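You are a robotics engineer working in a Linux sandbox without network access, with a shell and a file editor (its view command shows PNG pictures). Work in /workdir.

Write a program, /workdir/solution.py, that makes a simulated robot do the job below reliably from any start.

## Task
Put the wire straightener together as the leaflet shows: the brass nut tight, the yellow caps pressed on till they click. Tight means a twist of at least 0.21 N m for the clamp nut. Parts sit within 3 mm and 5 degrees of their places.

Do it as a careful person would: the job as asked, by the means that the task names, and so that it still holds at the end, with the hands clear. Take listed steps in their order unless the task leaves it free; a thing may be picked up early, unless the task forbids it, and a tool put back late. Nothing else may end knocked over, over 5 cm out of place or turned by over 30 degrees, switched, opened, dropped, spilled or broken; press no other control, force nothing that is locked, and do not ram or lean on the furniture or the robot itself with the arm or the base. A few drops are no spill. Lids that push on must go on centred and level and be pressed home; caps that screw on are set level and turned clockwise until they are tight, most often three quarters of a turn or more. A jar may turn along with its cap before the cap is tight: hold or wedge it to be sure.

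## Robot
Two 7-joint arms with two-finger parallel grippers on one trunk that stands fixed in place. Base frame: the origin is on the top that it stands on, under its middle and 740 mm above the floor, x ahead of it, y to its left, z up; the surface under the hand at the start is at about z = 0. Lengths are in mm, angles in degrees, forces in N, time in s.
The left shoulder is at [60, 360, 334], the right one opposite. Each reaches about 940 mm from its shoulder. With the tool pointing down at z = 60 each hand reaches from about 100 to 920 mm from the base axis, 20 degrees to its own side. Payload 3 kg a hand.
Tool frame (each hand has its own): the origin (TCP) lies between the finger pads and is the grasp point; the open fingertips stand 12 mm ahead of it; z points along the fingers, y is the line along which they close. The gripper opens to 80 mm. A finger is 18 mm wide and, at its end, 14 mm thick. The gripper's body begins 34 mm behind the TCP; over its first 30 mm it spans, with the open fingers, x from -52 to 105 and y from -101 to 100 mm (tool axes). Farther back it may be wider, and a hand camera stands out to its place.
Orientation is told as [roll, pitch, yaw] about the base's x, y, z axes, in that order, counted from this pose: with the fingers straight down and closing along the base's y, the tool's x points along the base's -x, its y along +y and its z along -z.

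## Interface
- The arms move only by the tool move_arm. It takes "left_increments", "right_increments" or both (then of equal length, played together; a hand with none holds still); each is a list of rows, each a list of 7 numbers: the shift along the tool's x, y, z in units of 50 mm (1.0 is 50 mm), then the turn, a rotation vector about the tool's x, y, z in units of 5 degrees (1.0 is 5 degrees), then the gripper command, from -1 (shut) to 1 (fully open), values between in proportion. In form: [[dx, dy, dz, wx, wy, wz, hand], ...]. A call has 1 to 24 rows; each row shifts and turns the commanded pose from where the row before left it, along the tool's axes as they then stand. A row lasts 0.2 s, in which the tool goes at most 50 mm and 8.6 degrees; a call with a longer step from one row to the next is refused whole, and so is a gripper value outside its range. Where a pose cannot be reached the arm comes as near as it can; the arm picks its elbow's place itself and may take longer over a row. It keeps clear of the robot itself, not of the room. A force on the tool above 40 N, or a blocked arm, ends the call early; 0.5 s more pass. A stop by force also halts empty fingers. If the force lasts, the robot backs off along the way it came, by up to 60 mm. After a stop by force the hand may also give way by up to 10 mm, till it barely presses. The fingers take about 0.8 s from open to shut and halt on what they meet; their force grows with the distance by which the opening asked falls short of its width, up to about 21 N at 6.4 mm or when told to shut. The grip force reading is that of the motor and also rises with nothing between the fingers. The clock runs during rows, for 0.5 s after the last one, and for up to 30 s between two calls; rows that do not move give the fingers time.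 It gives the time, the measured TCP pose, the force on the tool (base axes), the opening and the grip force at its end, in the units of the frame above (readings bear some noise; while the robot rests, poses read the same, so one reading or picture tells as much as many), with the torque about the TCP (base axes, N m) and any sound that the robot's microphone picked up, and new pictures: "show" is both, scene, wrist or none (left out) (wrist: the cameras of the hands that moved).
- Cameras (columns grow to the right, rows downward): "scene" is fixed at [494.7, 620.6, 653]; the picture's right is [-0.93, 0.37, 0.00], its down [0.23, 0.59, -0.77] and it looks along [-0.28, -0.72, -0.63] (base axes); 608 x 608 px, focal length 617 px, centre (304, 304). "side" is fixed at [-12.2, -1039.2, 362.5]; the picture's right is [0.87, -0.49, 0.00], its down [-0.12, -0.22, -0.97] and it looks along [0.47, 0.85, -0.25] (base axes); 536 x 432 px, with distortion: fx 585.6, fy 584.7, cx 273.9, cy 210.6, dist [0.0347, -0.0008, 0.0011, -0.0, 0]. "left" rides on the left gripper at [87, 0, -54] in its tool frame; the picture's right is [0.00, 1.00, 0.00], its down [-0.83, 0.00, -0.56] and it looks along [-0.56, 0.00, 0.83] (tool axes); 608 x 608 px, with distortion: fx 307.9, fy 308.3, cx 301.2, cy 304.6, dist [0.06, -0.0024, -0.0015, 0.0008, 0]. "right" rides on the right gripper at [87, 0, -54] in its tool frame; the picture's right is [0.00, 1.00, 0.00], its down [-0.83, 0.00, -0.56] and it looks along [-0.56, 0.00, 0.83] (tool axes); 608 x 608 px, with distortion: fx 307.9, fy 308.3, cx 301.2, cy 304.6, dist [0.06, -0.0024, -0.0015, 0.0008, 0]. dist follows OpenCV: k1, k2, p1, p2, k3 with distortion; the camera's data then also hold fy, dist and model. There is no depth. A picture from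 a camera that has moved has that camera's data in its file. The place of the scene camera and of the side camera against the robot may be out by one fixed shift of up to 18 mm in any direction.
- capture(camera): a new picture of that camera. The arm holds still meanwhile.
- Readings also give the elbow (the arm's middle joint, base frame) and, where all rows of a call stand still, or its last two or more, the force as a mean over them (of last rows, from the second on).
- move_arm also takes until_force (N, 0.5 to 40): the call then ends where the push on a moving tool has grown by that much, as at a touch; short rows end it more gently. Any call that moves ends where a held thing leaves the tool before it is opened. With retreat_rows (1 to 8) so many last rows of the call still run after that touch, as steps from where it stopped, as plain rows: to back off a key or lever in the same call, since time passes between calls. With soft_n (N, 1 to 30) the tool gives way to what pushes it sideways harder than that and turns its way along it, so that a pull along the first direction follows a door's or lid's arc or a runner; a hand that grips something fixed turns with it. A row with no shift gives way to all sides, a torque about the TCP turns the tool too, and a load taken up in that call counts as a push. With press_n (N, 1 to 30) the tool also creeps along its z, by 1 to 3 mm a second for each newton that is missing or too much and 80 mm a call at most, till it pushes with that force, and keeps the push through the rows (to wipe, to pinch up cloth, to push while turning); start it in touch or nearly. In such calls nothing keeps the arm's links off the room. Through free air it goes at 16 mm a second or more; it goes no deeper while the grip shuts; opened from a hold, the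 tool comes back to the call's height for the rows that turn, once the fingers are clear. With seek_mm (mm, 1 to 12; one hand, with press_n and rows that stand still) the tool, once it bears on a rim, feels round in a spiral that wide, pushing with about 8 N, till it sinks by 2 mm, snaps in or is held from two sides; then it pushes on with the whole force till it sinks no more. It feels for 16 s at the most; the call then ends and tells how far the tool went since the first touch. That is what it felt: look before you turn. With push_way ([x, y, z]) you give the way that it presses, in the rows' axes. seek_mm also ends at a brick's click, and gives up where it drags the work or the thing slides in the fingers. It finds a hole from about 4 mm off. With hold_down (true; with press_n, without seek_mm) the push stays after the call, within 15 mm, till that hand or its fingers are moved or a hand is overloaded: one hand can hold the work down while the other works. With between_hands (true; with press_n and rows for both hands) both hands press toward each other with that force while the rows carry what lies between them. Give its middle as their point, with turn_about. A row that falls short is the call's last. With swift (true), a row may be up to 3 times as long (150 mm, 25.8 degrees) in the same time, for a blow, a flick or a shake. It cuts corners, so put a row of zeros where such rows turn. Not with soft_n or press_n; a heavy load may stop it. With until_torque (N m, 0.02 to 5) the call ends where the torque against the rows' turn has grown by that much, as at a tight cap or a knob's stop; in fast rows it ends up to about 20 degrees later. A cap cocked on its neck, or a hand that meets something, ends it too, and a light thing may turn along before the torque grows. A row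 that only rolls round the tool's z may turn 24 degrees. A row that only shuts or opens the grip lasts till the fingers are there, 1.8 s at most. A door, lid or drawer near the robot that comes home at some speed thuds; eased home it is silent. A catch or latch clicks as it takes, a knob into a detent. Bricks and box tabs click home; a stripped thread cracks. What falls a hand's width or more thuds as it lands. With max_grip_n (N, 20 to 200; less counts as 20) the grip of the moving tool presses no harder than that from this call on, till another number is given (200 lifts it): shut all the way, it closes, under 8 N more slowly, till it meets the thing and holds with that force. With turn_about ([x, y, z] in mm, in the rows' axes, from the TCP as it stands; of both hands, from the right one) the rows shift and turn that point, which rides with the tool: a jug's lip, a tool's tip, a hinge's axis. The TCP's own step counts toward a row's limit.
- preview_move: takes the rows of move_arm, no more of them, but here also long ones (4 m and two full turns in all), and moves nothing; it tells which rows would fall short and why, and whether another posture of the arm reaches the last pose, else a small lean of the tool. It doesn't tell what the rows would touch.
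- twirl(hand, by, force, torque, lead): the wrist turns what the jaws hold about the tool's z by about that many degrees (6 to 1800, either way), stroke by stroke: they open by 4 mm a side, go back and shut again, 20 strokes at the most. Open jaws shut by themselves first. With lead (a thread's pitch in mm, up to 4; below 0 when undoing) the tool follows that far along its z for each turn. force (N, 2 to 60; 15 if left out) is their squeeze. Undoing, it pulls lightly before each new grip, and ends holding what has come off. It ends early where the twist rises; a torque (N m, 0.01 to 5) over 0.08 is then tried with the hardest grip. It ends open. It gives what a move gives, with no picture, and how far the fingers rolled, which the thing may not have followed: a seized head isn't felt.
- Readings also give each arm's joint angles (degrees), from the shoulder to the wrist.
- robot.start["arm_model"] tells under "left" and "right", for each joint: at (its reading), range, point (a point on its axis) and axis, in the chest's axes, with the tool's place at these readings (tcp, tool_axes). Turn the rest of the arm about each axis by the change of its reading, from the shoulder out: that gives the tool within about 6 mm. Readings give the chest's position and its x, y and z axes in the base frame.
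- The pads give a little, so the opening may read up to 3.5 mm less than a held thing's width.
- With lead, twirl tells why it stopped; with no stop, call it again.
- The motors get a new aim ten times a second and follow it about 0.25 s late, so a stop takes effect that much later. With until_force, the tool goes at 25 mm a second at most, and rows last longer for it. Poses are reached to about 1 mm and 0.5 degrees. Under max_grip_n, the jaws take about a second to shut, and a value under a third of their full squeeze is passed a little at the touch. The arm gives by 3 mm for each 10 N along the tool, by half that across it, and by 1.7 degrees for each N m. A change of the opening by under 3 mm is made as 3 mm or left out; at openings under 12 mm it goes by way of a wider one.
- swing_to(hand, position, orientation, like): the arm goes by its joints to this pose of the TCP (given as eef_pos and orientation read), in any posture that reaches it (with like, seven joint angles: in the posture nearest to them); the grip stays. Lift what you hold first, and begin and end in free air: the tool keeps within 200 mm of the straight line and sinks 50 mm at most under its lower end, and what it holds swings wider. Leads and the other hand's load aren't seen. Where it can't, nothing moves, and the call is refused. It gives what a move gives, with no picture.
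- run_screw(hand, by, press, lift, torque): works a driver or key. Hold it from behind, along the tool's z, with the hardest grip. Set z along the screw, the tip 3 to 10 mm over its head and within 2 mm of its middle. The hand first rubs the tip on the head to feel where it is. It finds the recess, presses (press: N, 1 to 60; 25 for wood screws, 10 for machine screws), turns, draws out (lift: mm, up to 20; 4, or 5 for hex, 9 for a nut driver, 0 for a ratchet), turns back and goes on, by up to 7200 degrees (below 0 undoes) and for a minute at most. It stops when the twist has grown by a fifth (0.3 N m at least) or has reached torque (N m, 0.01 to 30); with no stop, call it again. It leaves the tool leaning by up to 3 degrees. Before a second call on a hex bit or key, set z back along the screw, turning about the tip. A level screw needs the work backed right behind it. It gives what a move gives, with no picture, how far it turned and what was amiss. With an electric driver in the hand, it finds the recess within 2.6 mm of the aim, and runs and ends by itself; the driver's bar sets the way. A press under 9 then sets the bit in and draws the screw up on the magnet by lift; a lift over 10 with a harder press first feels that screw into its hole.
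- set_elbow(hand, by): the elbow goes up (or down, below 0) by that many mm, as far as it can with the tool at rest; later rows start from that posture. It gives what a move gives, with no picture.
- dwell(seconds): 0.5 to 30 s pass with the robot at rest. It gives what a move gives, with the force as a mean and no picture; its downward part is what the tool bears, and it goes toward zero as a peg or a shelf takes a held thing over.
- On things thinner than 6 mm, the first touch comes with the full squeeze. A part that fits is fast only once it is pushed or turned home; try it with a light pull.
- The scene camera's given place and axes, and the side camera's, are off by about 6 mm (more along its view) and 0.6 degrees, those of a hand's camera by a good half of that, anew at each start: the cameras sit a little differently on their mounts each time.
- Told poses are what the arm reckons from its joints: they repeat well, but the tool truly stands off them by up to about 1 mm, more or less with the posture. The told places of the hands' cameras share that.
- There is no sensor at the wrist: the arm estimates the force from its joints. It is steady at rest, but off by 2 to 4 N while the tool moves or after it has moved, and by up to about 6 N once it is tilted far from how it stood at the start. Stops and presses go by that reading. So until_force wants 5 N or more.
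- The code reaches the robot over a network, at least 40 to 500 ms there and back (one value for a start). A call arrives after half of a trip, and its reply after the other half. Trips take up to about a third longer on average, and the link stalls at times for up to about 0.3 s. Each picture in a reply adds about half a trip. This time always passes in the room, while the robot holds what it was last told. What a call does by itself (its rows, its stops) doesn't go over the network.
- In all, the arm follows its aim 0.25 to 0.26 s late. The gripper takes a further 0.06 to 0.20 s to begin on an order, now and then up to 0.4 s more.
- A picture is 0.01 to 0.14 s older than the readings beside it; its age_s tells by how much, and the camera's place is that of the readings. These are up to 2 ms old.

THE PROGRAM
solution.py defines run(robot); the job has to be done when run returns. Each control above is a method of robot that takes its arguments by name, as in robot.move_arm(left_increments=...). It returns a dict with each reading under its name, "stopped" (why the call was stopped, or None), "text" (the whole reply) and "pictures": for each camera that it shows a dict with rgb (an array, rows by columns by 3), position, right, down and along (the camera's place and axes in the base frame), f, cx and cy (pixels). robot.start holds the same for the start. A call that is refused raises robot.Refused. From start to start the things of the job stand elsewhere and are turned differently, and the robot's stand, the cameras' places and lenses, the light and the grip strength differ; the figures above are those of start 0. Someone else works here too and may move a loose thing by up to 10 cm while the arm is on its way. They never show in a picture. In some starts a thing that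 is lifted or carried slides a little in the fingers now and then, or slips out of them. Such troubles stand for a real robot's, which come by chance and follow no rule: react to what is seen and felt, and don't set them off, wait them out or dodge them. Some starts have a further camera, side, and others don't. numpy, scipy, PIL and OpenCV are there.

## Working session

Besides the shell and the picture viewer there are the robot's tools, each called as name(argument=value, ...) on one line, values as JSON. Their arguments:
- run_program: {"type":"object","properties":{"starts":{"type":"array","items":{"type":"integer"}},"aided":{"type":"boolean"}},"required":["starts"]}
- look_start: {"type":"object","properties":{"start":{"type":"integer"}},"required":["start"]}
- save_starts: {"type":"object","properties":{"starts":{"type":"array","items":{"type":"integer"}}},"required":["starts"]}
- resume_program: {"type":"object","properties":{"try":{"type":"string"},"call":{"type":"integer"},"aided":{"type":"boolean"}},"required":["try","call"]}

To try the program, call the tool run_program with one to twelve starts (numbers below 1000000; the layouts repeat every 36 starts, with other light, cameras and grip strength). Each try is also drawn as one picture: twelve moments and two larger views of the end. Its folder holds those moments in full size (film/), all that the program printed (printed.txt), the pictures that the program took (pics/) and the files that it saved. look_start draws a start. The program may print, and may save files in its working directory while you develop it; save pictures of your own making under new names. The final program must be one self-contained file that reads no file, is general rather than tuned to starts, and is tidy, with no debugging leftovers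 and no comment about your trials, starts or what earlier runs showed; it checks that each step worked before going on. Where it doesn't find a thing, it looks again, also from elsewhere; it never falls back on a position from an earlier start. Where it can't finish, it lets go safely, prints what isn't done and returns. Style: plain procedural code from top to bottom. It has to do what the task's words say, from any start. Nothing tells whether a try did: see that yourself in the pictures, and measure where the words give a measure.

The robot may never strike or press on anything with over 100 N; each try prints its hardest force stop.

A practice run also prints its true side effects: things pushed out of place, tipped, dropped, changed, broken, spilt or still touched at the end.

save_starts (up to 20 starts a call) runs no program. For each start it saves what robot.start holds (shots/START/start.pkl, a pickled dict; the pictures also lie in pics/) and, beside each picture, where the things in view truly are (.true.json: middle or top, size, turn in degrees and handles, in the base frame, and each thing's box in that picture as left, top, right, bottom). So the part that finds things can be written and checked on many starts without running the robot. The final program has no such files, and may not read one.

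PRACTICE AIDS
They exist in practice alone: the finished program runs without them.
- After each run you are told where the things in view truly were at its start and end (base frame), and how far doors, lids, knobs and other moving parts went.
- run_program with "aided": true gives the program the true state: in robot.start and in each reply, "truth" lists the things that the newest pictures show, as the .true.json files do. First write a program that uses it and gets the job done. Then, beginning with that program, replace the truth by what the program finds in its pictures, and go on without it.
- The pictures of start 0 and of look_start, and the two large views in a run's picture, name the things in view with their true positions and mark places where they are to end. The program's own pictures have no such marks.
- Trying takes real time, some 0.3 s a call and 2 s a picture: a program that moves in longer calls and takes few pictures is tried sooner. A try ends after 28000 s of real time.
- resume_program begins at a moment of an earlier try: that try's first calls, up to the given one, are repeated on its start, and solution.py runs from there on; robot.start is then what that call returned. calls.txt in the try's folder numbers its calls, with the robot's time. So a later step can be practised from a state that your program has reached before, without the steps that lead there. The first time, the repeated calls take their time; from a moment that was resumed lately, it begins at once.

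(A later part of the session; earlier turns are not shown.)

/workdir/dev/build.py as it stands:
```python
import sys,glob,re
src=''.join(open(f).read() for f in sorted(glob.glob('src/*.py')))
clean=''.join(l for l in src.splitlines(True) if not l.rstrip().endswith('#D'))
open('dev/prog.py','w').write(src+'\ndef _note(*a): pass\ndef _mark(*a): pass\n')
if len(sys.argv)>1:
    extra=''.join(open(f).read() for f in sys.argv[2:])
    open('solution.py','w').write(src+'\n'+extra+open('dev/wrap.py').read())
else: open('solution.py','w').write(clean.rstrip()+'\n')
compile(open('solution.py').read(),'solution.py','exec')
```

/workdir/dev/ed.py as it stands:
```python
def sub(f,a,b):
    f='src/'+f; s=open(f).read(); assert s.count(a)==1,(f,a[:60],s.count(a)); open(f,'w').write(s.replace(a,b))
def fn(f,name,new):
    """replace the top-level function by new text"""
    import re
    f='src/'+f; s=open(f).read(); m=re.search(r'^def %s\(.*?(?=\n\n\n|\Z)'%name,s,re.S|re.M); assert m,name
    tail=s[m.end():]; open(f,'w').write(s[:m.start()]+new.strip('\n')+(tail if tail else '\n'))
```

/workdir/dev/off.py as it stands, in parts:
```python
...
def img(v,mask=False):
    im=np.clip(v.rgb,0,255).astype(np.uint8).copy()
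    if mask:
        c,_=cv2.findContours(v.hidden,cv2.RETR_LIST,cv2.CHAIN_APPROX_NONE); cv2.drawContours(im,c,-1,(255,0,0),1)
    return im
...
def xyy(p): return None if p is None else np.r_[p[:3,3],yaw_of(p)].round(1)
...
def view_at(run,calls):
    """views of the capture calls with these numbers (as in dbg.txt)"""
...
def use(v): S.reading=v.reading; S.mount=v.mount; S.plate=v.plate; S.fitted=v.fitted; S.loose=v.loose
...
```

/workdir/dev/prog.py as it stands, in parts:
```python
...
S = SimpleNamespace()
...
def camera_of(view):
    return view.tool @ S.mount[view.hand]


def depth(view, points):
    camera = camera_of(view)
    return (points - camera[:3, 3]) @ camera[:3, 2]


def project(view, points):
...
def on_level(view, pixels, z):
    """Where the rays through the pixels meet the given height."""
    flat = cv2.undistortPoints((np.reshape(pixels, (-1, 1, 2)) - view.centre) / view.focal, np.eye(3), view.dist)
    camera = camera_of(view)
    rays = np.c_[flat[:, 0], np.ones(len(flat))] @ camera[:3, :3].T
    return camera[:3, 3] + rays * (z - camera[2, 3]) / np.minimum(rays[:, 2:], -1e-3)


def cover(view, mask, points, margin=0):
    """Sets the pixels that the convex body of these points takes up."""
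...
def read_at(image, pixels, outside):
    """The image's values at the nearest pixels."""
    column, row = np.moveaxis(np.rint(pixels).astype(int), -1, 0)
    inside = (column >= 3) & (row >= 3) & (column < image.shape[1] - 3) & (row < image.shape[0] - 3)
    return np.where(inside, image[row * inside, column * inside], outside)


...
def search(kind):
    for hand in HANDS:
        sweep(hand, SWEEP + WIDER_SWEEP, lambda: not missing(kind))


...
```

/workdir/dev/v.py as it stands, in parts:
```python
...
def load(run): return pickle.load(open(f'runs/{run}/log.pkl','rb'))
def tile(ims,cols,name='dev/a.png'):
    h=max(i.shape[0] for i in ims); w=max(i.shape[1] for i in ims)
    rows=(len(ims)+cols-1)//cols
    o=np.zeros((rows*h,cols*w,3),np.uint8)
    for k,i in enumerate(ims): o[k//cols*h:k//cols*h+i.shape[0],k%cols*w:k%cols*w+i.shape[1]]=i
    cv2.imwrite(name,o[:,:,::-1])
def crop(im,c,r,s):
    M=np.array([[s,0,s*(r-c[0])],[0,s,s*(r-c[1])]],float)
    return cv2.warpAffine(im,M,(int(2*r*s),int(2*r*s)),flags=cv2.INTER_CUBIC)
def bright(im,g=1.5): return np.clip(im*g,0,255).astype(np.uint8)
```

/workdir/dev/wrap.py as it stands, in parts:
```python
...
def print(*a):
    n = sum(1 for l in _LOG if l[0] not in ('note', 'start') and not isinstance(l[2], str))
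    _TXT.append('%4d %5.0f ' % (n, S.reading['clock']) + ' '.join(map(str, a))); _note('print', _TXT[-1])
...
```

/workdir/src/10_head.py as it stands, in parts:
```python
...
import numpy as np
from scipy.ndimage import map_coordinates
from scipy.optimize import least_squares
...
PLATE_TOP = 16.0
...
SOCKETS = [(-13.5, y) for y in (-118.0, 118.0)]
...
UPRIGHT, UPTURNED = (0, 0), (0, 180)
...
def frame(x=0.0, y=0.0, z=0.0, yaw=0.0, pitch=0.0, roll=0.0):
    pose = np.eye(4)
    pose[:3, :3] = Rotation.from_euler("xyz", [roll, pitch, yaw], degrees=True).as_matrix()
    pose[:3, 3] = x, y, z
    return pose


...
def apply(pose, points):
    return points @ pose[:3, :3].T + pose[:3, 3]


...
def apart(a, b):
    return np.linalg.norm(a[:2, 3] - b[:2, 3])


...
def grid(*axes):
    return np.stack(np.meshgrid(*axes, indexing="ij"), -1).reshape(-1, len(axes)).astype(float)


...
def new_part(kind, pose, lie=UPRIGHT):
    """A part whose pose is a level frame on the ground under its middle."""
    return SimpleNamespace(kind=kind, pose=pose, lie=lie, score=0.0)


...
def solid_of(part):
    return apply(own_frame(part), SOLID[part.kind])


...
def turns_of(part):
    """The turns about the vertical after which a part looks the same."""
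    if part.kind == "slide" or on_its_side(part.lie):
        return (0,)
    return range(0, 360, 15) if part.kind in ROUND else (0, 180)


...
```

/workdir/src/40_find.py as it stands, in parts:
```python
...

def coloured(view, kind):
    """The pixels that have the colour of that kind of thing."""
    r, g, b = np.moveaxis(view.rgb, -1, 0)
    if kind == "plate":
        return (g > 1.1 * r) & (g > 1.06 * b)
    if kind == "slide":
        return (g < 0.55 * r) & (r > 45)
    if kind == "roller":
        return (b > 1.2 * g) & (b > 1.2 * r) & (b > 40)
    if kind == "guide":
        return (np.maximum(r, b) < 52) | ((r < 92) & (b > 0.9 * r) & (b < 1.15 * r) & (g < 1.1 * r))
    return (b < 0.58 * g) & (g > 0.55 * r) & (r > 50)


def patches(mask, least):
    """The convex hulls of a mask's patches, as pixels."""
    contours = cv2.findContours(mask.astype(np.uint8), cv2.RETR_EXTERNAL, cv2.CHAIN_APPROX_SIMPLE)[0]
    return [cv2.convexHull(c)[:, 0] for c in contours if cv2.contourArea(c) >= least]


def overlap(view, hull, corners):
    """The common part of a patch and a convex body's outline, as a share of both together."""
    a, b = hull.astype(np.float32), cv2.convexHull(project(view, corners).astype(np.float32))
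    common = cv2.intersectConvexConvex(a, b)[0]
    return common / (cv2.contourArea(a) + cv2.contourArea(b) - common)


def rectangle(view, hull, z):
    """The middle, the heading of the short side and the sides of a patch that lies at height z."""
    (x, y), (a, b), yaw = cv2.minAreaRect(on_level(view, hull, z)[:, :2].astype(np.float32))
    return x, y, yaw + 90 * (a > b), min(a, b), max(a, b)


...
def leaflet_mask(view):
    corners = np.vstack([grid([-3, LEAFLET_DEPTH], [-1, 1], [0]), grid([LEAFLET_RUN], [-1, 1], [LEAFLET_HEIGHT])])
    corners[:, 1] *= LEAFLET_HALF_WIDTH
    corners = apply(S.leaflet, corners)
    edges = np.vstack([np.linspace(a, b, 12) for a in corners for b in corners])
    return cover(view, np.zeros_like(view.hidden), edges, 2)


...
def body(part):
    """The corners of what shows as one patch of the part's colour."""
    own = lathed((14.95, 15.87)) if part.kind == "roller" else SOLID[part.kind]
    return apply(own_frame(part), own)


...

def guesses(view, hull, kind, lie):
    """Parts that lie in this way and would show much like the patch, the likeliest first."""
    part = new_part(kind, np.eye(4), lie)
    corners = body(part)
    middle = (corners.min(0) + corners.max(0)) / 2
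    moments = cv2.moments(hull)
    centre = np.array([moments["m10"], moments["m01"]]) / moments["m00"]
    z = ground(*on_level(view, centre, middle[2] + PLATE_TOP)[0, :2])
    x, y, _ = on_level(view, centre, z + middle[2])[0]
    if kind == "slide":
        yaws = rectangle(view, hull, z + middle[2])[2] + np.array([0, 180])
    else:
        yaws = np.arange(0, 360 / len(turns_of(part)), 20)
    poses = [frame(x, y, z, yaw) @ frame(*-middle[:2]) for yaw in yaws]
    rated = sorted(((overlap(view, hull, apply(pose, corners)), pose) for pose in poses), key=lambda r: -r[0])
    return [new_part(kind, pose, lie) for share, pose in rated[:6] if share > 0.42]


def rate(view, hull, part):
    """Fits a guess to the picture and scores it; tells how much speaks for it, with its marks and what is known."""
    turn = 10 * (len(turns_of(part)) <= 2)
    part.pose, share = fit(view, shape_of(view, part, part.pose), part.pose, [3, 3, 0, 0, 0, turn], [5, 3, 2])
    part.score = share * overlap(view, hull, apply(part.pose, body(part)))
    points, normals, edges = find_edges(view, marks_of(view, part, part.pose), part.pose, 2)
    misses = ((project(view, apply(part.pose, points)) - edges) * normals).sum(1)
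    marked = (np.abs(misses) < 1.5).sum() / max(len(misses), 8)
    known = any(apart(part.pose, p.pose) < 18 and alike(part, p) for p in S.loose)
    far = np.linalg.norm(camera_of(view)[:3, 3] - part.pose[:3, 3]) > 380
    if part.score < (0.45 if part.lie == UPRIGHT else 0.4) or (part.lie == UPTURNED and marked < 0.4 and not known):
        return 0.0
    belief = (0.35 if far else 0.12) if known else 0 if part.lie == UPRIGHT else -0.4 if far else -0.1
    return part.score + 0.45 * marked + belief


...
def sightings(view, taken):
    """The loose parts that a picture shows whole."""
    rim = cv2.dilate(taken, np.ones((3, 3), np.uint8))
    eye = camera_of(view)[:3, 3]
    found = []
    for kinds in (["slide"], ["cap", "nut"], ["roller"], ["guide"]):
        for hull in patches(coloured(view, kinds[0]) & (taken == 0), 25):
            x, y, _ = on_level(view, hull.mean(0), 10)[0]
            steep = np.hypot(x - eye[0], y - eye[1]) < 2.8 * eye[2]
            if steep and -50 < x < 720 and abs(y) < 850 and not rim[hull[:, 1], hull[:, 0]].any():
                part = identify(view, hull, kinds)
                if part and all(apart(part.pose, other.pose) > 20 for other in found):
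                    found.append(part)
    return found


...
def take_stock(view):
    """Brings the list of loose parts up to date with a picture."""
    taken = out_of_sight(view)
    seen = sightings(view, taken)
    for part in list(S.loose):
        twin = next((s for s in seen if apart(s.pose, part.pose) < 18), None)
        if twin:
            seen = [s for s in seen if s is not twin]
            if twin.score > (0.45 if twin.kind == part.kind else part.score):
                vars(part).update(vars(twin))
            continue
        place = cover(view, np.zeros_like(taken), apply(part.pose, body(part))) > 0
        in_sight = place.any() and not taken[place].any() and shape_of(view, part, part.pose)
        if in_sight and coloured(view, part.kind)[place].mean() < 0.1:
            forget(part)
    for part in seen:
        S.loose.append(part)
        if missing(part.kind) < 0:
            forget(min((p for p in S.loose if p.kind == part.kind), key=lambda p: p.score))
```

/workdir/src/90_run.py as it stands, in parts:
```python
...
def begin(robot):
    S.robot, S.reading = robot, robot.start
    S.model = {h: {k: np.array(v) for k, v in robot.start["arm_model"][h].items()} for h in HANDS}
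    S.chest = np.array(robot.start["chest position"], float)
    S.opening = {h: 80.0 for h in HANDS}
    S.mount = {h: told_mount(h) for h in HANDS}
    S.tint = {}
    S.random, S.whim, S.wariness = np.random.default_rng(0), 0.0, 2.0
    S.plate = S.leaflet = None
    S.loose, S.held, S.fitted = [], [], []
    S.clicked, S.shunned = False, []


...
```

```bash
cd /workdir; ls runs | tail -40; cat dev/off.py dev/v.py
```

```text
023_start1
024_start0
024_start1
024_start10
024_start11
024_start2
024_start3
024_start4
024_start5
024_start6
024_start7
024_start8
024_start9
025_start12
025_start13
025_start14
025_start15
025_start16
025_start17
025_start18
025_start19
025_start20
025_start21
025_start22
025_start23
026_start20
027_start20
028_start20
029_start24
029_start25
029_start26
029_start27
029_start28
029_start29
029_start30
029_start31
029_start32
029_start33
029_start34
029_start35
import sys; sys.path.insert(0,'dev')
import pickle, glob, json, time
from v import *
from prog import *
import prog
np.set_printoptions(precision=2,suppress=True,linewidth=170)
class Fake:
    pass
def unpng(p):
    q=dict(p); q['rgb']=cv2.imdecode(p['png'],1); return q
def setup(run):
    L=load(run); st=dict(L[0][2]); st['pictures']={}
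    for h in HANDS:
        j=json.load(open(f'runs/{run}/pics/000_{h}.json')); st['pictures'][h]=j
    R=Fake(); R.start=st; begin(R); return L,R
def views(run):
    L,R=setup(run); out=[]; notes=[]
    for i,(name,kw,r) in enumerate(L[1:],1):
        if name=='note': notes.append(kw); continue
        if name=='capture':
            h=kw['camera']
            if h not in HANDS: continue
            R.capture=lambda camera,r=r:{'pictures':{camera:unpng(r['pictures'][camera])}}
            v=look(h); v.i=i; v.reading=S.reading; v.notes=notes; notes=[]; out.append(v)
        elif isinstance(r,dict) and 'left_eef_pos' in r: S.reading=r
    return out
def truth(run):
    n=int(run.split('start')[1])%36
    return pickle.load(open('dev/lay.pkl','rb'))[n]
def img(v,mask=False):
    im=np.clip(v.rgb,0,255).astype(np.uint8).copy()
    if mask:
        c,_=cv2.findContours(v.hidden,cv2.RETR_LIST,cv2.CHAIN_APPROX_NONE); cv2.drawContours(im,c,-1,(255,0,0),1)
    return im
def draw(v,items,s=1,box=None,mask=False,reach=2):
    im=img(v,mask); U=[]
    if s!=1: im=cv2.resize(im,None,fx=s,fy=s,interpolation=cv2.INTER_CUBIC)
    for shape,pose in items:
        if isinstance(shape,str): shape=SHAPES[shape]
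        P,N,E=find_edges(v,shape,pose,reach); u=project(v,apply(pose,P)); U.append(u)
        ok=np.abs(((u-E)*N).sum(1))<1
        for z,o in zip((u+.5)*s,ok): cv2.circle(im,(int(z[0]),int(z[1])),0 if s<3 else 1,(0,255,0) if o else (255,0,255),-1)
    if box:
        c=np.vstack(U).mean(0) if len(np.vstack(U)) else np.array([304,304]); x,y=np.clip(c-box,0,608-2*box).astype(int)*s; im=im[y:y+2*box*s,x:x+2*box*s]
    return im
NAME={'roller slide':'slide','grooved roller':'roller','wire guide':'guide','clamp nut':'nut','stud cap':'cap'}
def tparts(run):
    return [SimpleNamespace(kind=NAME[t['name']],pose=frame(t['centre'][0],t['centre'][1],0,t['yaw']+90*(NAME[t['name']]=='slide'))) for t in truth(run)['things'] if t['name'] in NAME]
def tleaf(run):
    t=[t for t in truth(run)['things'] if t['name']=='leaflet'][0]
    return frame(*t['centre'][:2],0,t['yaw']+90)@frame(-96.5)
def xyy(p): return None if p is None else np.r_[p[:3,3],yaw_of(p)].round(1)
def state(run,label):
    m=[l[1] for l in load(run) if l[0]=='note' and l[1][0]=='state' and l[1][1]==label][0]
    d=pickle.loads(m[3]); vars(S).update(d); return m[2]
def rviews(run,parent,label):
    """views of a resumed run"""
    L,R=setup('013_start0'); state(parent,label); L=load(run); out=[]
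    for i,(name,kw,r) in enumerate(L[1:],1):
        if name=='capture' and kw['camera'] in HANDS:
            R.capture=lambda camera,r=r:{'pictures':{camera:unpng(r['pictures'][camera])}}
            v=look(kw['camera']); v.i=i; v.reading=S.reading; out.append(v)
        elif isinstance(r,dict) and 'left_eef_pos' in r: S.reading=r
    return out
def view_at(run,calls):
    """views of the capture calls with these numbers (as in dbg.txt)"""
    L,R=setup(run); n=0; out={}
    for name,kw,r in L[1:]:
        if name=='note':
            if kw[0]=='state': vars(S).update({k:v for k,v in pickle.loads(kw[3]).items() if k!='reading'})
            continue
        if isinstance(r,str): continue
        n+=1
        if name=='capture':
            if n in calls and kw['camera'] in HANDS:
                R.capture=lambda camera,r=r:{'pictures':{camera:unpng(r['pictures'][camera])}}
                v=look(kw['camera']); v.reading=S.reading; v.mount=dict(S.mount); v.plate=S.plate; v.fitted=list(S.fitted); v.loose=list(S.loose); out[n]=v
        elif 'left_eef_pos' in r: S.reading=r
        if n>=max(calls): break
    return [out[c] for c in calls]
def use(v): S.reading=v.reading; S.mount=v.mount; S.plate=v.plate; S.fitted=v.fitted; S.loose=v.loose
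def rview_all(run,parent):
    """all views of a resumed run, numbered as in dbg.txt, with the state of the parent's survey"""
    L,R=setup(parent); state(parent,'step0'); S.wariness=2
    for p in S.loose: p.lie=UPRIGHT
    n=0; out={}
    for name,kw,r in load(run)[1:]:
        if name=='note' or isinstance(r,str): continue
        n+=1
        if name=='capture' and kw['camera'] in HANDS:
            R.capture=lambda camera,r=r:{'pictures':{camera:unpng(r['pictures'][camera])}}
            v=look(kw['camera']); v.reading=S.reading; out[n]=v
        elif 'left_eef_pos' in r: S.reading=r
    return out
import pickle,numpy as np,cv2
def load(run): return pickle.load(open(f'runs/{run}/log.pkl','rb'))
def tile(ims,cols,name='dev/a.png'):
    h=max(i.shape[0] for i in ims); w=max(i.shape[1] for i in ims)
    rows=(len(ims)+cols-1)//cols
    o=np.zeros((rows*h,cols*w,3),np.uint8)
    for k,i in enumerate(ims): o[k//cols*h:k//cols*h+i.shape[0],k%cols*w:k%cols*w+i.shape[1]]=i
    cv2.imwrite(name,o[:,:,::-1])
def crop(im,c,r,s):
    M=np.array([[s,0,s*(r-c[0])],[0,s,s*(r-c[1])]],float)
    return cv2.warpAffine(im,M,(int(2*r*s),int(2*r*s)),flags=cv2.INTER_CUBIC)
def bright(im,g=1.5): return np.clip(im*g,0,255).astype(np.uint8)
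```

```bash
cd /workdir && cat > dev/capstat.py <<'E'
import glob,re
for f in sorted(glob.glob('runs/02[459]_*/dbg.txt')):
    L=open(f).read().splitlines(); out=[]; cur=None
    for l in L:
        if 'plan cap' in l or 'plan guide' in l:
            if cur: out.append(cur)
            cur='' if 'plan cap' in l else None
        if cur is None: continue
        if 'snap' in l: cur+='*'
        m=re.search(r'seen cap (\S+) \[(.*)\]',l)
        if m: cur+=' s%s'%m.group(2).split()[2]
        m=re.search(r'pushed cap (\S+) (\S+)',l)
        if m: cur+=' p%s:%s'%m.groups()
    print(f.split('/')[1],' | '.join(out))
E
python3 dev/capstat.py; cat dev/resume.py dev/wrap.py; ls runs/029_start34
```

```text
024_start0 * s0.3
024_start1 
024_start10 * s-0.1 | * s0.2 | * s0.2 | * s0.1 | * s-0.2
024_start11 * s0.3 | * s0.3 | * s0.3 | * s0.5 | * s0.1
024_start2 * s0.1 | * s0.3 | * s0.1 | * s-0.1 | * s0.1
024_start3 * s0.3 | * s0.4 | * s0.3 | * s0.3 | * s0.
024_start4 * s-0.1 | * s0.2 | * s0.3 | * s0.2
024_start5 
024_start6 
024_start7 
024_start8 * s0.1 | * s0.2 | * s0.1 | * s0.2 | * s-0.2
024_start9 * s0.4 | * s0.1 | * s-0. | * s0.3 | * s0.6
025_start12 * s0.6 | * s0.4 | * s-0.1 | * s0.4
025_start13 
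025_start14 * s0.2 | * s0.4 | * s0.4 | * s0.3 | * s0.3
025_start15 * s0.1 | * s0.6 | * s0.1 | * s0.1 | * s0.
025_start16 * s-0.1 | * s0. | * s0.2 | * s0.4 | * s0.3
025_start17 * s0.1 | * s-0.2 | * s0.2 | * s0.2 | * s-0.1
025_start18 * s0. | * s0.3 | * s0.5 | * s-0.1 | * s0.1
025_start19 * s0.2 | * s0.2 | * s-0.2 | * s0.4 | * s0.5
025_start20 * s0.4 | * s0.2 | * s0.3 | * s-0.1 | * s-0.
025_start21 * s0.4 | * s0.2 | * s0.1 | * s0.4 | * s0.4
025_start22 * s0.4 | * s0.4 | * s0.2
025_start23 * s0.3 | * s0.5 | * s0.5 | * s0.1 | * s0.2
029_start24 
029_start25 * s0.4 | * s0.5 | * s0.4 | * s0.4 | * s0.7
029_start26 * s0.1 | * s0.2 | * s0.3 | * s-0.2 | * s0.
029_start27 * s0.1 | * s0. | * s0.1 | * s0.3 | * s0.5
029_start28 * s0. | * s0.3 | * s0.3 | * s0.3 | * s-0.4
029_start29 * s0. | * s-0. | * s-0.2 | * s0.6 | * s0.2
029_start30 * s0. | * s0.3 | * s0.2 | * s0.1 | * s0.5
029_start31 * s0.5 | * s0.3 | * s0.3 | * s0.1 | * s0.1
029_start32 * s0.1 | * s0.3 | * s0.1 | * s0.3 | * s0.4
029_start33 * s0.4 | * s0.2 | * s0.2 | * s0.4 | * s0.1
029_start34 * s0.2 |  s1.4* p30:1.2 p15:1.3 |  s1.2* p30:0.5 | * s0.1 | * s0.3
029_start35 * s0.2 | * s0.1 | * s0. | * s0.3 | * s0.7
import sys,pickle,base64,zlib,subprocess
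run,label=sys.argv[1:3]
L=pickle.load(open(f'runs/{run}/log.pkl','rb'))
M=[l[1] for l in L if l[0]=='note' and l[1][0]=='state']
m=[m for m in M if m[1]==label]
if not m: print([(m[1],m[2]) for m in M]); sys.exit()
m=m[0]
open('/tmp/state.py','w').write('_STATE=%r\n'%base64.b64encode(zlib.compress(m[3])))
subprocess.run(['python3','dev/build.py','dbg','/tmp/state.py',*sys.argv[3:]]); off=int(open(f'runs/{run}/calls.txt').read().strip().split('\n')[-1].split()[0])-sum(1 for l in L if l[0] not in('note','start') and not isinstance(l[2],str)); print('call',m[2]+off)


import pickle as _pk, time as _tm, traceback as _tb
_run = run
_LOG = []
class _Spy:
    def __init__(s, r): s.r = r; s.start = r.start; s.Refused = r.Refused
    def __getattr__(s, name):
        def f(**kw):
            try: out = getattr(s.r, name)(**kw)
            except s.r.Refused as e:
                _LOG.append((name, kw, 'REFUSED ' + str(e))); print('   refused', name, str(e)[:100]); raise
            rec = dict(out); rec['pictures'] = {c: {k: v for k, v in p.items() if k != 'rgb'} | {'png': cv2.imencode('.png', p['rgb'])[1]} for c, p in out['pictures'].items()}
            _LOG.append((name, kw, rec)); return out
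        return f
import builtins as _bi
_TXT = []
def print(*a):
    n = sum(1 for l in _LOG if l[0] not in ('note', 'start') and not isinstance(l[2], str))
    _TXT.append('%4d %5.0f ' % (n, S.reading['clock']) + ' '.join(map(str, a))); _note('print', _TXT[-1])
def _note(*a): _LOG.append(('note', a, None))
def _mark(label):
    n = sum(1 for l in _LOG if l[0] not in ('note', 'start') and not isinstance(l[2], str))
    _note('state', label, n, _pk.dumps({k: ({**v, 'pictures': {}} if k == 'reading' else v) for k, v in vars(S).items() if k != 'robot'}))
def _restore(robot):
    import base64, zlib
    vars(S).update(_pk.loads(zlib.decompress(base64.b64decode(_STATE)))); S.robot = robot
def run(robot):
    np.set_printoptions(suppress=True, linewidth=200); t = _tm.time(); c = _tm.process_time()
    _LOG.append(('start', {}, {k: v for k, v in robot.start.items() if k != 'pictures'}))
    try: _run(_Spy(robot))
    finally:
        _pk.dump(_LOG, open('log.pkl', 'wb')); open('dbg.txt', 'w').write('\n'.join(_TXT) + '\n'); _bi.print(_TXT[-1] if _TXT else '', 'real %.0f s, cpu %.0f s' % (_tm.time() - t, _tm.process_time() - c))
calls.txt
dbg.txt
film
film.png
log.pkl
pics
printed.txt
solution.py
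```

```bash
cd /workdir && export OMP_NUM_THREADS=1 && sed -n '/LOST roller/,$p' runs/029_start24/dbg.txt | head -40 | cut -c1-170; cat > dev/t20.py <<'E'
from off import *
run='029_start24'
L=load(run); n=0; caps=[]
for name,kw,r in L[1:]:
    if name=='note' or isinstance(r,str): continue
    n+=1
    if name=='capture' and n>190: caps.append(n)
print(caps)
V=view_at(run,caps[:12]); ims=[]
for v in V:
    use(v); c=project(v,np.array([397,117,15.])); d=depth(v,np.array([397,117,15.]))
    r=45*308/d
    ims.append(crop(bright(img(v),1.3),c,r,150/r)[:298,:298])
tile(ims,4)
print(xyy(S.plate))
E
python3 dev/t20.py
```

```text
 191   528   LOST roller [422. 154.  91.] 1.2
 197   536     looked round {}
 206   553     looked round {}
 206   553     found roller (0, 0) [554. 234.   0.] 0 0.89
 216   572     looked round {}
 216   572     found roller (0, 90) [402. 125.   0.] -111 0.58
 216   572   plan roller (0, 0) left 20 [201. -33.] lean 0 w 40 
 224   588     relocate roller (0, 0) 0.97 [-1.5 -0.  -0.2  0. ]
 226   593     relocate roller (0, 0) 0.96 [ 0.4 -0.2 -0.1  0. ]
 228   598     grip 39.4 44.0
 234   607     in hand 0.8 [-0.  -0.3 -0.   0.  -0.   0. ] 39.4
 234   607     plate 0.69 [ 0.1  0.3  0.3  0.1 -0.1 -0.1]
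 236   610     plate 0.59 [-0.2  0.2  0.   0.1  0.   0. ]
 239   616     rest [-0.6  0.1  0.2] [-4.3, 4.3, 9.6]
 243   621     plate 0.64 [-0.4  0.3  0.4  0.1 -0.1  0.1]
 243   621     seen roller 0.91 [ 0.  -0.5 -0.5]
 243   621   plan roller (0, 0) left 21 [554. 234.] lean 0 w 40 
 248   632     relocate roller (0, 0) 0.94 [ 0.2 -0.3 -0.2  0. ]
 250   636     relocate roller (0, 0) 0.97 [0.4 0.2 0.4 0. ]
 252   642     grip 39.1 44.1
 253   644       ! stopped in row 4 (left hand): the held thing left the tool; the commanded pose is now the measured one []
 253   644   LOST roller [554. 235.  92.] 16.7
 256   647     looked round {}
 265   662     looked round {}
 265   662     found roller (0, 0) [563. 249.   0.] 0 0.9
 265   662   plan roller (0, 0) left 26 [563. 249.] lean 0 w 40 
 268   668     relocate roller (0, 0) 1.0 [-0.2  0.6 -0.2  0. ]
 270   672     relocate roller (0, 0) 0.95 [ 0.3 -0.6  0.2  0. ]
 272   677     grip 39.1 43.8
 279   687     in hand 0.74 [-0.  -0.3  0.   0.   0.  -0. ] 39.1
 279   687     plate 0.56 [-0.1 -0.3 -0.1 -0.   0.1  0.1]
 281   690     plate 0.58 [-0.   0.1  0.6  0.1  0.1  0.1]
 284   697     rest [-0.6 -0.1  1.1] [-2.4, 3.6, 6.4]
 288   702     plate 0.5 [ 0.3  0.1 -0.   0.1 -0.   0.1]
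 288   702     seen roller 0.89 [ 0.4 -0.1 -0.4]
 288   702   plan roller (0, 0) right 23 [401. 298.] lean 0 w 40 
 297   720     relocate roller (0, 0) 0.97 [-0.3  0.4  0.   0. ]
 299   725     relocate roller (0, 0) 0.93 [ 0.5  0.2 -0.5  0. ]
 301   730     grip 39.1 44.5
 306   738     in hand 0.83 [-0.   0.1 -0.5 -0.   0.   0. ] 39.1
[194, 197, 199, 206, 211, 216, 224, 226, 234, 236, 243, 248, 250, 256, 258, 265, 268, 270, 279, 281, 288, 297, 299, 306, 308, 315, 319, 321, 327, 329, 336, 346, 348, 350, 360, 364, 366, 368, 370, 374, 378, 385, 387, 397, 401, 408, 418, 422, 424, 426, 428, 432, 436, 438, 440, 442, 446, 450, 460, 462, 464, 468, 473, 481, 483, 488, 492, 499, 503, 508, 516, 518, 523, 527, 534, 538, 543, 552, 554, 556, 560, 564, 571, 573, 578, 582, 589, 593, 598, 607, 609, 611, 615, 619, 628, 630, 632, 636, 641, 653, 655, 665, 667, 671, 680, 682, 684, 688, 693]
[322.4 -50.4   0.4  -0. ]
```

View /workdir/dev/a.png

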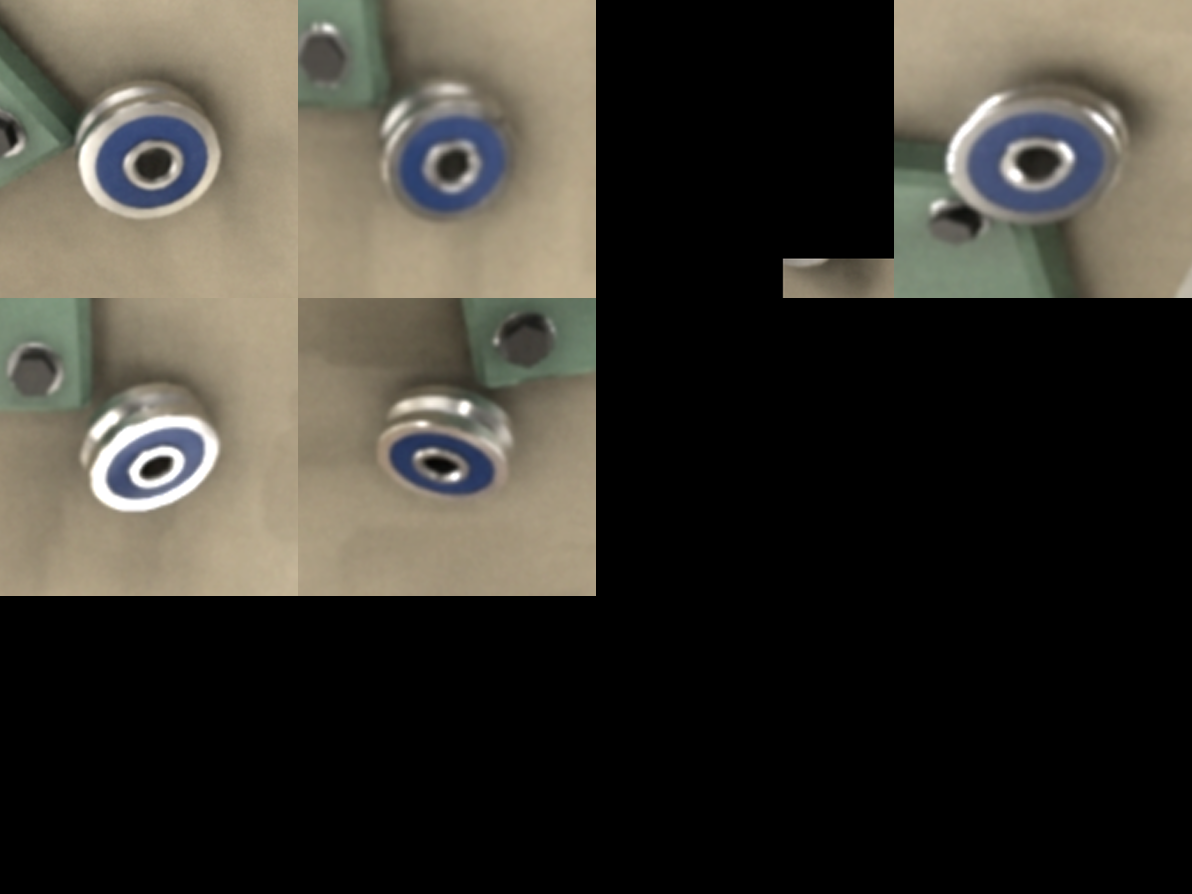

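```bash
cd /workdir && for r in runs/02[459]_*; do grep -H -A8 LOST $r/dbg.txt | grep -E "LOST|found" | sed 's/runs.//;s/.dbg.txt//' | cut -c1-120; done; grep -h "in hand" runs/02[459]_*/dbg.txt | awk '{ if ($5<0.6) print }' | head -30
```

```text
024_start11: 186   536   LOST roller [468. 524.  83.] 0.0
024_start11: 442   971   LOST cap [337.  22.  98.] 0.0
024_start2: 203   456   LOST roller [301. 244.  86.] 0.0
025_start13: 190   429   LOST roller [126. 114.  90.] 0.0
025_start13: 286   579   LOST roller [380. -80.  85.] 0.0
025_start14: 195   740   LOST roller [378. 120.  92.] 0.0
025_start14: 338   960   LOST cap [ 488. -382.   82.] 0.0
025_start14: 449  1132   LOST guide [217. 145. 108.] 0.0
025_start18: 240   476   LOST roller [235. 248.  92.] 21.4
025_start22: 308   661   LOST cap [ 284. -230.   98.] 0.0
029_start24: 100   180   LOST slide [ 445. -233.  108.] 9.6
029_start24- 111   197     found slide (0, 0) [ 416. -261.    0.] 32 0.85
029_start24: 191   528   LOST roller [422. 154.  91.] 1.2
029_start24- 206   553     found roller (0, 0) [554. 234.   0.] 0 0.89
029_start24- 216   572     found roller (0, 90) [402. 125.   0.] -111 0.58
029_start24: 253   644   LOST roller [554. 235.  92.] 16.7
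029_start24- 265   662     found roller (0, 0) [563. 249.   0.] 0 0.9
029_start31: 249   560   LOST roller [330. 418.  88.] 0.0
029_start31- 270   591     found roller (0, 0) [321. 417.   0.] 0 0.96
029_start33: 230   540   LOST roller [218.  10.  84.] 2.7
029_start33- 240   552     found roller (0, 0) [221.  10.   0.] 0 0.97
029_start33: 251   573   LOST roller [220.  10.  93.] 6.8
029_start33- 260   583     found roller (0, 0) [220.  10.   0.] 0 0.97
029_start33: 325   690   LOST roller [452. 326.  93.] 0.0
029_start33- 336   704     found roller (0, 0) [466. 318.   0.] 0 0.98
 132   202     in hand 0.45 [-0.2 -0.2  0.1 -0.   0.8 -0. ] 31.1
 134   204     in hand 0.34 [-0.4 -0.1  0.2 -0.   0.2 -0. ] 31.1
 135   221     in hand 0.57 [-0.5 -0.2  0.2 -0.   0.1  0. ] 31.0
 310   750     in hand 0.47 [ 0.9 -0.1 -0.5 -0.   0.7  0. ] 39.2
 312   753     in hand 0.5 [ 0.8 -0.  -0.4 -0.   0.4  0. ] 39.2
 408   912     in hand 0.58 [-0.4  0.   0.1  0.   0.8  0. ] 20.9
 499   964     in hand 0.54 [ 1.3 -0.  -0.5  0.   0.1 -0. ] 15.3
 531  1015     in hand 0.55 [ 1.1  0.   2.6 -0.  -7.8 -0. ] 15.3
 379   802     in hand 0.57 [ 0.2 -0.  -0.1  0.  -0.2 -0. ] 20.8
 126   178     in hand 0.51 [-0.2  0.  -0.2  0.   1.2  0. ] 30.8
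 128   180     in hand 0.41 [-0.4 -0.1  0.2  0.   0.1  0. ] 30.8
 279   562     in hand 0.55 [ 0.5 -0.1  0.1  0.   0.  -0. ] 21.1
 476   851     in hand 0.58 [-0.2 -0.2 -0.1  0.  -0.1 -0. ] 15.2
 481   856     in hand 0.56 [-0.   0.  -0.1 -0.  -0.1  0. ] 15.2
 486   861     in hand 0.55 [ 0.1 -0.1 -0.1  0.  -0.  -0. ] 15.2
 387   700     in hand 0.51 [ 0.3 -0.1  0.   0.   0.2  0. ] 21.0
 366   859     in hand 0.35 [ 0. -0.  0.  0. -0.  0.] 39.2
 350   921     in hand 0.55 [-0.  -0.5  0.2 -0.  -0.   0. ] 20.9
 371   956     in hand 0.59 [ 3.4 -0.5 -2.   0.  -7.8  0. ] 20.9
 184   325     in hand 0.48 [-0.   0.2 -0.1 -0.   0.  -0. ] 30.7
 163   251     in hand 0.58 [-0.   0.2 -0.4 -0.  -0.  -0. ] 31.0
 382   746     in hand 0.56 [-0.   0.3 -0.1 -0.  -0.  -0. ] 21.2
 439   874     in hand 0.53 [-0.  -0.3  0.3  0.   0.   0. ] 21.0
 289   628     in hand 0.49 [-0.  -0.1  0.3 -0.   0.  -0. ] 39.3
 361   734     in hand 0.54 [-0.  -0.2  0.5  0.  -0.  -0. ] 20.9
 365   665     in hand 0.54 [ 0.   0.2  0.5  0.  -0.   0. ] 21.0
 230   600     in hand 0.35 [-0. -0.  0.  0.  0. -0.] 39.4
 298   704     in hand 0.35 [-0.  0.  0. -0.  0. -0.] 39.4
 341   727     in hand 0.52 [ 0.   0.   0.1 -0.   0.  -0. ] 21.2
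 378   709     in hand 0.54 [ 0.  -0.   2.2  0.  -0.  -0. ] 21.0
```

```bash
cd /workdir && cat dev/t10.py dev/verdict.py dev/ed.py dev/regress.py
```

```text
def _fix():
    S.wariness=2.0
    for p in S.loose+S.fitted+S.held:
        if not hasattr(p,'lie'): p.lie=UPRIGHT
def _do(plan,blind=False):
    global relocate
    keep=relocate
    if blind: relocate=lambda v,p:True
    ok=take(plan); relocate=keep
    if not ok: print('take failed'); S.held=[]; return None
    put_down(plan.part,plan.put)
    known=list(S.loose); find_again(plan.hand)
    new=[p for p in S.loose if all(p is not k for k in known) and p.kind==plan.part.kind]
    return new[0] if new else None
def topple(part,flip=False,spin=0):
    for k in range(2):
        pose=part.pose
        pairs=turnovers(part) if not flip else overturns(part)
        if spin: pairs=[(new_grip(frame(yaw=90)@a.pose,16,a.turns),new_grip(raised(b.pose,6),16,(0,))) for a,b in pairs]
        takes=[(way_to_take(h,part,g),h,g,l) for g,l in pairs for h in HANDS]
        for tk,h,g,l in sorted((t for t in takes if t[0]),key=lambda t:t[0].cost):
            put=way_to_spot(h,part,l,(0,90) if part.lie==UPRIGHT and part.kind!='nut' else (0,78) if part.lie==UPRIGHT else UPRIGHT)
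            if put:
                print('topple',part.kind,part.lie,h,round(tk.cost),round(put.cost),put.line[0][:3,3].round())
                return _do(SimpleNamespace(hand=h,part=part,grip=g,take=tk,put=put))
        part.pose=pose
        print('no way',part.kind)
        if k: return None
        for h in HANDS:
            g=grips_of(part)[0]; tk=way_to_take(h,part,g); put=tk and way_to_spot(h,part,g,(0,90) if part.lie==UPRIGHT else part.lie)
            if put: break
        else: return None
        part=_do(SimpleNamespace(hand=h,part=part,grip=g,take=tk,put=put))
        if part is None: return None
def pick(kind):
    c=[p for p in S.loose if p.kind==kind and p.lie==UPRIGHT]
    return min(c,key=lambda p:np.hypot(p.pose[0,3]-330,0.3*p.pose[1,3]))

def overturns(part):
    held = apply(own_frame(part), np.array([0, 0, {"nut": 28, "roller": 8, "cap": 7.5, "guide": 18}[part.kind]]))
    solid = solid_of(part) - held
    pairs = []
    for yaw, before, after in ((0, -32, 48), (180, -48, 32)):
        height = -apply(frame(pitch=after - before), solid)[:, 2].min()
        back = max(0, *((2 + tip_depth(lean) - z) / np.cos(np.radians(lean))
                        for z, lean in ((held[2], before), (height, after))))
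        tool, across = frame(z=back, yaw=yaw) @ DOWN, np.ptp(solid[:, 1])
        pairs.append((new_grip(frame(*held, pitch=before) @ tool, across, turns_of(part)),
                      new_grip(frame(z=height, pitch=after) @ tool, across, (0,))))
    return pairs
"""short account of each start of a run, from dbg.txt"""
import sys,glob,re
for d in sorted(glob.glob('runs/%s_start*'%sys.argv[1]),key=lambda d:int(d.split('start')[1])):
    try: L=open(d+'/dbg.txt').read().splitlines()
    except OSError: print(d,'no dbg'); continue
    c=lambda w:sum(w in l for l in L)
    lost=[l.split('LOST')[1].split()[0] for l in L if 'LOST' in l]
    print(d[5:],L[-1].strip()[:90],'| plans',c('  plan '),'relays',c('  put '),'lost',lost,'short',c('fell short'),'notas',c('not as thought'),'noroom',c('no room'),'noplan',c('no plan'),'barred',c('way barred'),'seek',c('  seek'),'pushed',c('pushed'))
def sub(f,a,b):
    f='src/'+f; s=open(f).read(); assert s.count(a)==1,(f,a[:60],s.count(a)); open(f,'w').write(s.replace(a,b))
def fn(f,name,new):
    """replace the top-level function by new text"""
    import re
    f='src/'+f; s=open(f).read(); m=re.search(r'^def %s\(.*?(?=\n\n\n|\Z)'%name,s,re.S|re.M); assert m,name
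    tail=s[m.end():]; open(f,'w').write(s[:m.start()]+new.strip('\n')+(tail if tail else '\n'))
import sys; sys.path.insert(0,'dev')
from off import *
def fixed(d):
    for k in ('loose','fitted','held'):
        for p in d[k]:
            if not hasattr(p,'lie'): p.lie=UPRIGHT
    return d
for run in sys.argv[1:]:
    L,R=setup(run); state(run,'step0'); fixed(vars(S)); n=0; cnt=0; t0=time.time(); out=[]
    for name,kw,r in L[1:]:
        if name=='note':
            if kw[0]=='state': vars(S).update({k:v for k,v in fixed(pickle.loads(kw[3])).items() if k!='reading'})
            continue
        if isinstance(r,str): continue
        n+=1
        if name=='capture' and kw['camera'] in HANDS:
            R.capture=lambda camera,r=r:{'pictures':{camera:unpng(r['pictures'][camera])}}
            v=look(kw['camera']); keep=S.loose; S.loose=[]
            if width(v.hand)>42:
              for s in sightings(v,out_of_sight(v)):
                cnt+=1; d=np.linalg.norm(camera_of(v)[:3,3]-s.pose[:3,3])
                k=min(tparts(run),key=lambda p:apart(p.pose,s.pose)); e=apart(k.pose,s.pose)
                if s.lie!=UPRIGHT or (e<18 and k.kind!=s.kind): out.append('%d:%s%s/%s e%.0f d%.0f s%.2f'%(n,s.kind,s.lie,k.kind,e,d,s.score))
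            S.loose=keep
        elif 'left_eef_pos' in r: S.reading=r
    print(run,cnt,'%.0fs'%(time.time()-t0),*out,sep=' | ')
```

```bash
cd /workdir && cp -r src dev/src_029
cat > dev/e1.py <<'E'
import sys; sys.path.insert(0,'dev')
from ed import *

# ---- finding
fn('40_find.py','ground','''
def over_plate(point):
    local = apply(np.linalg.inv(S.plate), point)
    return abs(local[0]) < 62.5 and abs(local[1]) < 150
''')
fn('40_find.py','guesses','''
def guesses(view, hull, kind, lie):
    """Parts that lie on the table in this way and would show much like the patch, the likeliest first."""
    part = new_part(kind, np.eye(4), lie)
    corners = body(part)
    middle = (corners.min(0) + corners.max(0)) / 2
    moments = cv2.moments(hull)
    centre = np.array([moments["m10"], moments["m01"]]) / moments["m00"]
    if any(over_plate(on_level(view, centre, middle[2] + z)[0]) for z in (0, PLATE_TOP)):
        return []
    x, y, _ = on_level(view, centre, middle[2])[0]
    if kind == "slide":
        yaws = rectangle(view, hull, middle[2])[2] + np.array([0, 180])
    else:
        yaws = np.arange(0, 360 / len(turns_of(part)), 20)
    poses = [frame(x, y, 0, yaw) @ frame(*-middle[:2]) for yaw in yaws]
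    rated = sorted(((overlap(view, hull, apply(pose, corners)), pose) for pose in poses), key=lambda r: -r[0])
    return [new_part(kind, pose, lie) for share, pose in rated[:6] if share > 0.42]
''')
sub('40_find.py','''    if part.score < (0.45 if part.lie == UPRIGHT else 0.4) or (part.lie == UPTURNED and marked < 0.4 and not known):
''','''    refuted = any(apart(part.pose, pose) < 30 for pose in S.refuted)
    least = 0.85 if refuted else 0.45 if part.lie == UPRIGHT else 0.4
    if part.score < least or (part.lie == UPTURNED and marked < 0.4 and not known):
''')
fn('40_find.py','out_of_sight','''
def out_of_sight(view, parts):
    """The pixels that the robot, the leaflet, the plate's sockets and these parts take up."""
    taken = view.hidden | leaflet_mask(view)
    taken[[0, -1]] = taken[:, [0, -1]] = 1
    for part in parts:
        cover(view, taken, apply(part.pose, body(part)), 4)
    for x, y in SOCKETS:
        cover(view, taken, apply(S.plate, grid([x - 19, x + 19], [y - 13, y + 13], [PLATE_TOP, 28])), 1)
    return taken
''')
sub('40_find.py','taken = out_of_sight(view)\n','taken = out_of_sight(view, S.fitted)\n')
sub('40_find.py','for kinds in (["slide"], ["cap", "nut"], ["roller"], ["guide"]):','for kinds in SAME_COLOUR:')
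sub('40_find.py','''def coloured(view, kind):''','''SAME_COLOUR = (["slide"], ["cap", "nut"], ["roller"], ["guide"])


def coloured(view, kind):''')
open('src/40_find.py','a').write('''

def unexplained(view, kind):
    """Rates pixels: 1 in a patch of the kind's colour that is no known part, 0 where one could hide, else -1."""
    kinds = next(kinds for kinds in SAME_COLOUR if kind in kinds)
    taken = out_of_sight(view, [part for part in S.loose + S.fitted if part.kind in kinds])
    rating = taken.copy()
    for part in S.loose + S.fitted:
        cover(view, rating, apply(part.pose, solid_of(part)))
    for hull in patches(coloured(view, kind) & (taken == 0), 25):
        area = cv2.contourArea(on_level(view, hull, 25)[:, :2].astype(np.float32))
        if (2000 < area < 14000) if kind == "slide" else (200 < area < 2500):
            cv2.fillConvexPoly(rating, hull, 2)
    return rating.astype(int) - 1


def carve(views, kind, corner, far_corner, step, least):
    """The biggest lump of points in a box that so many pictures show in an unexplained patch, if there is one."""
    axes = [np.arange(a, b, step) for a, b in zip(corner, far_corner)]
    points = grid(*axes)
    votes = sum(read_at(unexplained(view, kind), project(view, points), 0) for view in views)
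    lumps = label(np.reshape(votes >= max(least, 0.7 * np.max(votes)), [len(axis) for axis in axes]))[0].ravel()
    return points[lumps == np.bincount(lumps[lumps > 0]).argmax()] if lumps.any() else None
''')
sub('10_head.py','import map_coordinates','import label, map_coordinates')
sub('90_run.py','S.clicked, S.shunned = False, []','S.clicked, S.shunned, S.refuted = False, [], []')
E
python3 dev/e1.py && python3 dev/build.py dbg && sed -i 's/out_of_sight(v)/out_of_sight(v,S.fitted)/' dev/regress.py && cat > dev/t21.py <<'E'
from off import *
run='029_start24'
V=view_at(run,[194,197,199,206,211,216,346,348,350,360,364])
for v in V: print(v.hand, camera_of(v)[:3,3].round(), len(v.loose), len(v.fitted))
use(V[6]); print([(p.kind,p.lie,xyy(p.pose)) for p in S.loose])
S.loose=[p for p in S.loose if p.lie==UPRIGHT]
for W in (V[:4],V[4:6],V[6:]):
    t=time.time(); c=carve(W,'roller',(60,-620,8),(660,620,60),7,2); print(None if c is None else (len(c),c.mean(0),np.ptp(c,axis=0)),time.time()-t)
    t=time.time(); c=carve(W,'roller',(340,60,-20),(460,180,90),2.5,min(3,len(W))); print(None if c is None else (len(c),c.mean(0),np.ptp(c,axis=0)),time.time()-t)
E
export OMP_NUM_THREADS=1; python3 dev/t21.py
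```

```text
left [348. 195. 152.] 10 2
left [307. 153. 293.] 10 2
left [443. 234. 194.] 10 2
left [535. 347. 193.] 10 2
left [282. 111. 194.] 10 2
left [376.  -1. 194.] 10 2
right [468. 243. 105.] 8 6
right [450. 218.  51.] 8 6
right [468. 243. 103.] 8 6
right [282. 115. 203.] 8 6
right [374.  -0. 203.] 8 6
[('cap', (0, 0), array([474.1, -60.4,   0. ,  -0. ])), ('cap', (0, 0), array([ 390.9, -319.9,    0. ,   -0. ])), ('cap', (0, 0), array([ 363.2, -254.8,    0. ,   -0. ])), ('cap', (0, 0), array([ 355.7, -402.7,    0. ,   -0. ])), ('cap', (0, 0), array([ 214.4, -235.2,    0. ,   -0. ])), ('guide', (0, 0), array([ 444.9, -123.2,    0. ,   39.8])), ('guide', (0, 0), array([245. , 343.9,   0. ,  32.9])), ('roller', (0, 90), array([394.2, 110.1,   0. ,  61.9]))]
(45, array([398.96, 118.89,  20.13]), array([21., 28., 28.])) 0.09613037109375
(1030, array([398.98, 117.93,  19.32]), array([27.5, 35. , 42.5])) 0.08455634117126465
(46, array([288.26, 205.24,  17.89]), array([21., 42., 28.])) 0.052861690521240234
(965, array([401.08, 120.65,  15.36]), array([35., 30., 70.])) 0.044953107833862305
(20, array([399.5 , 118.85,  19.9 ]), array([21., 21., 14.])) 0.11643815040588379
(428, array([399.07, 118.27,  20.06]), array([25. , 27.5, 20. ])) 0.11154675483703613
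```

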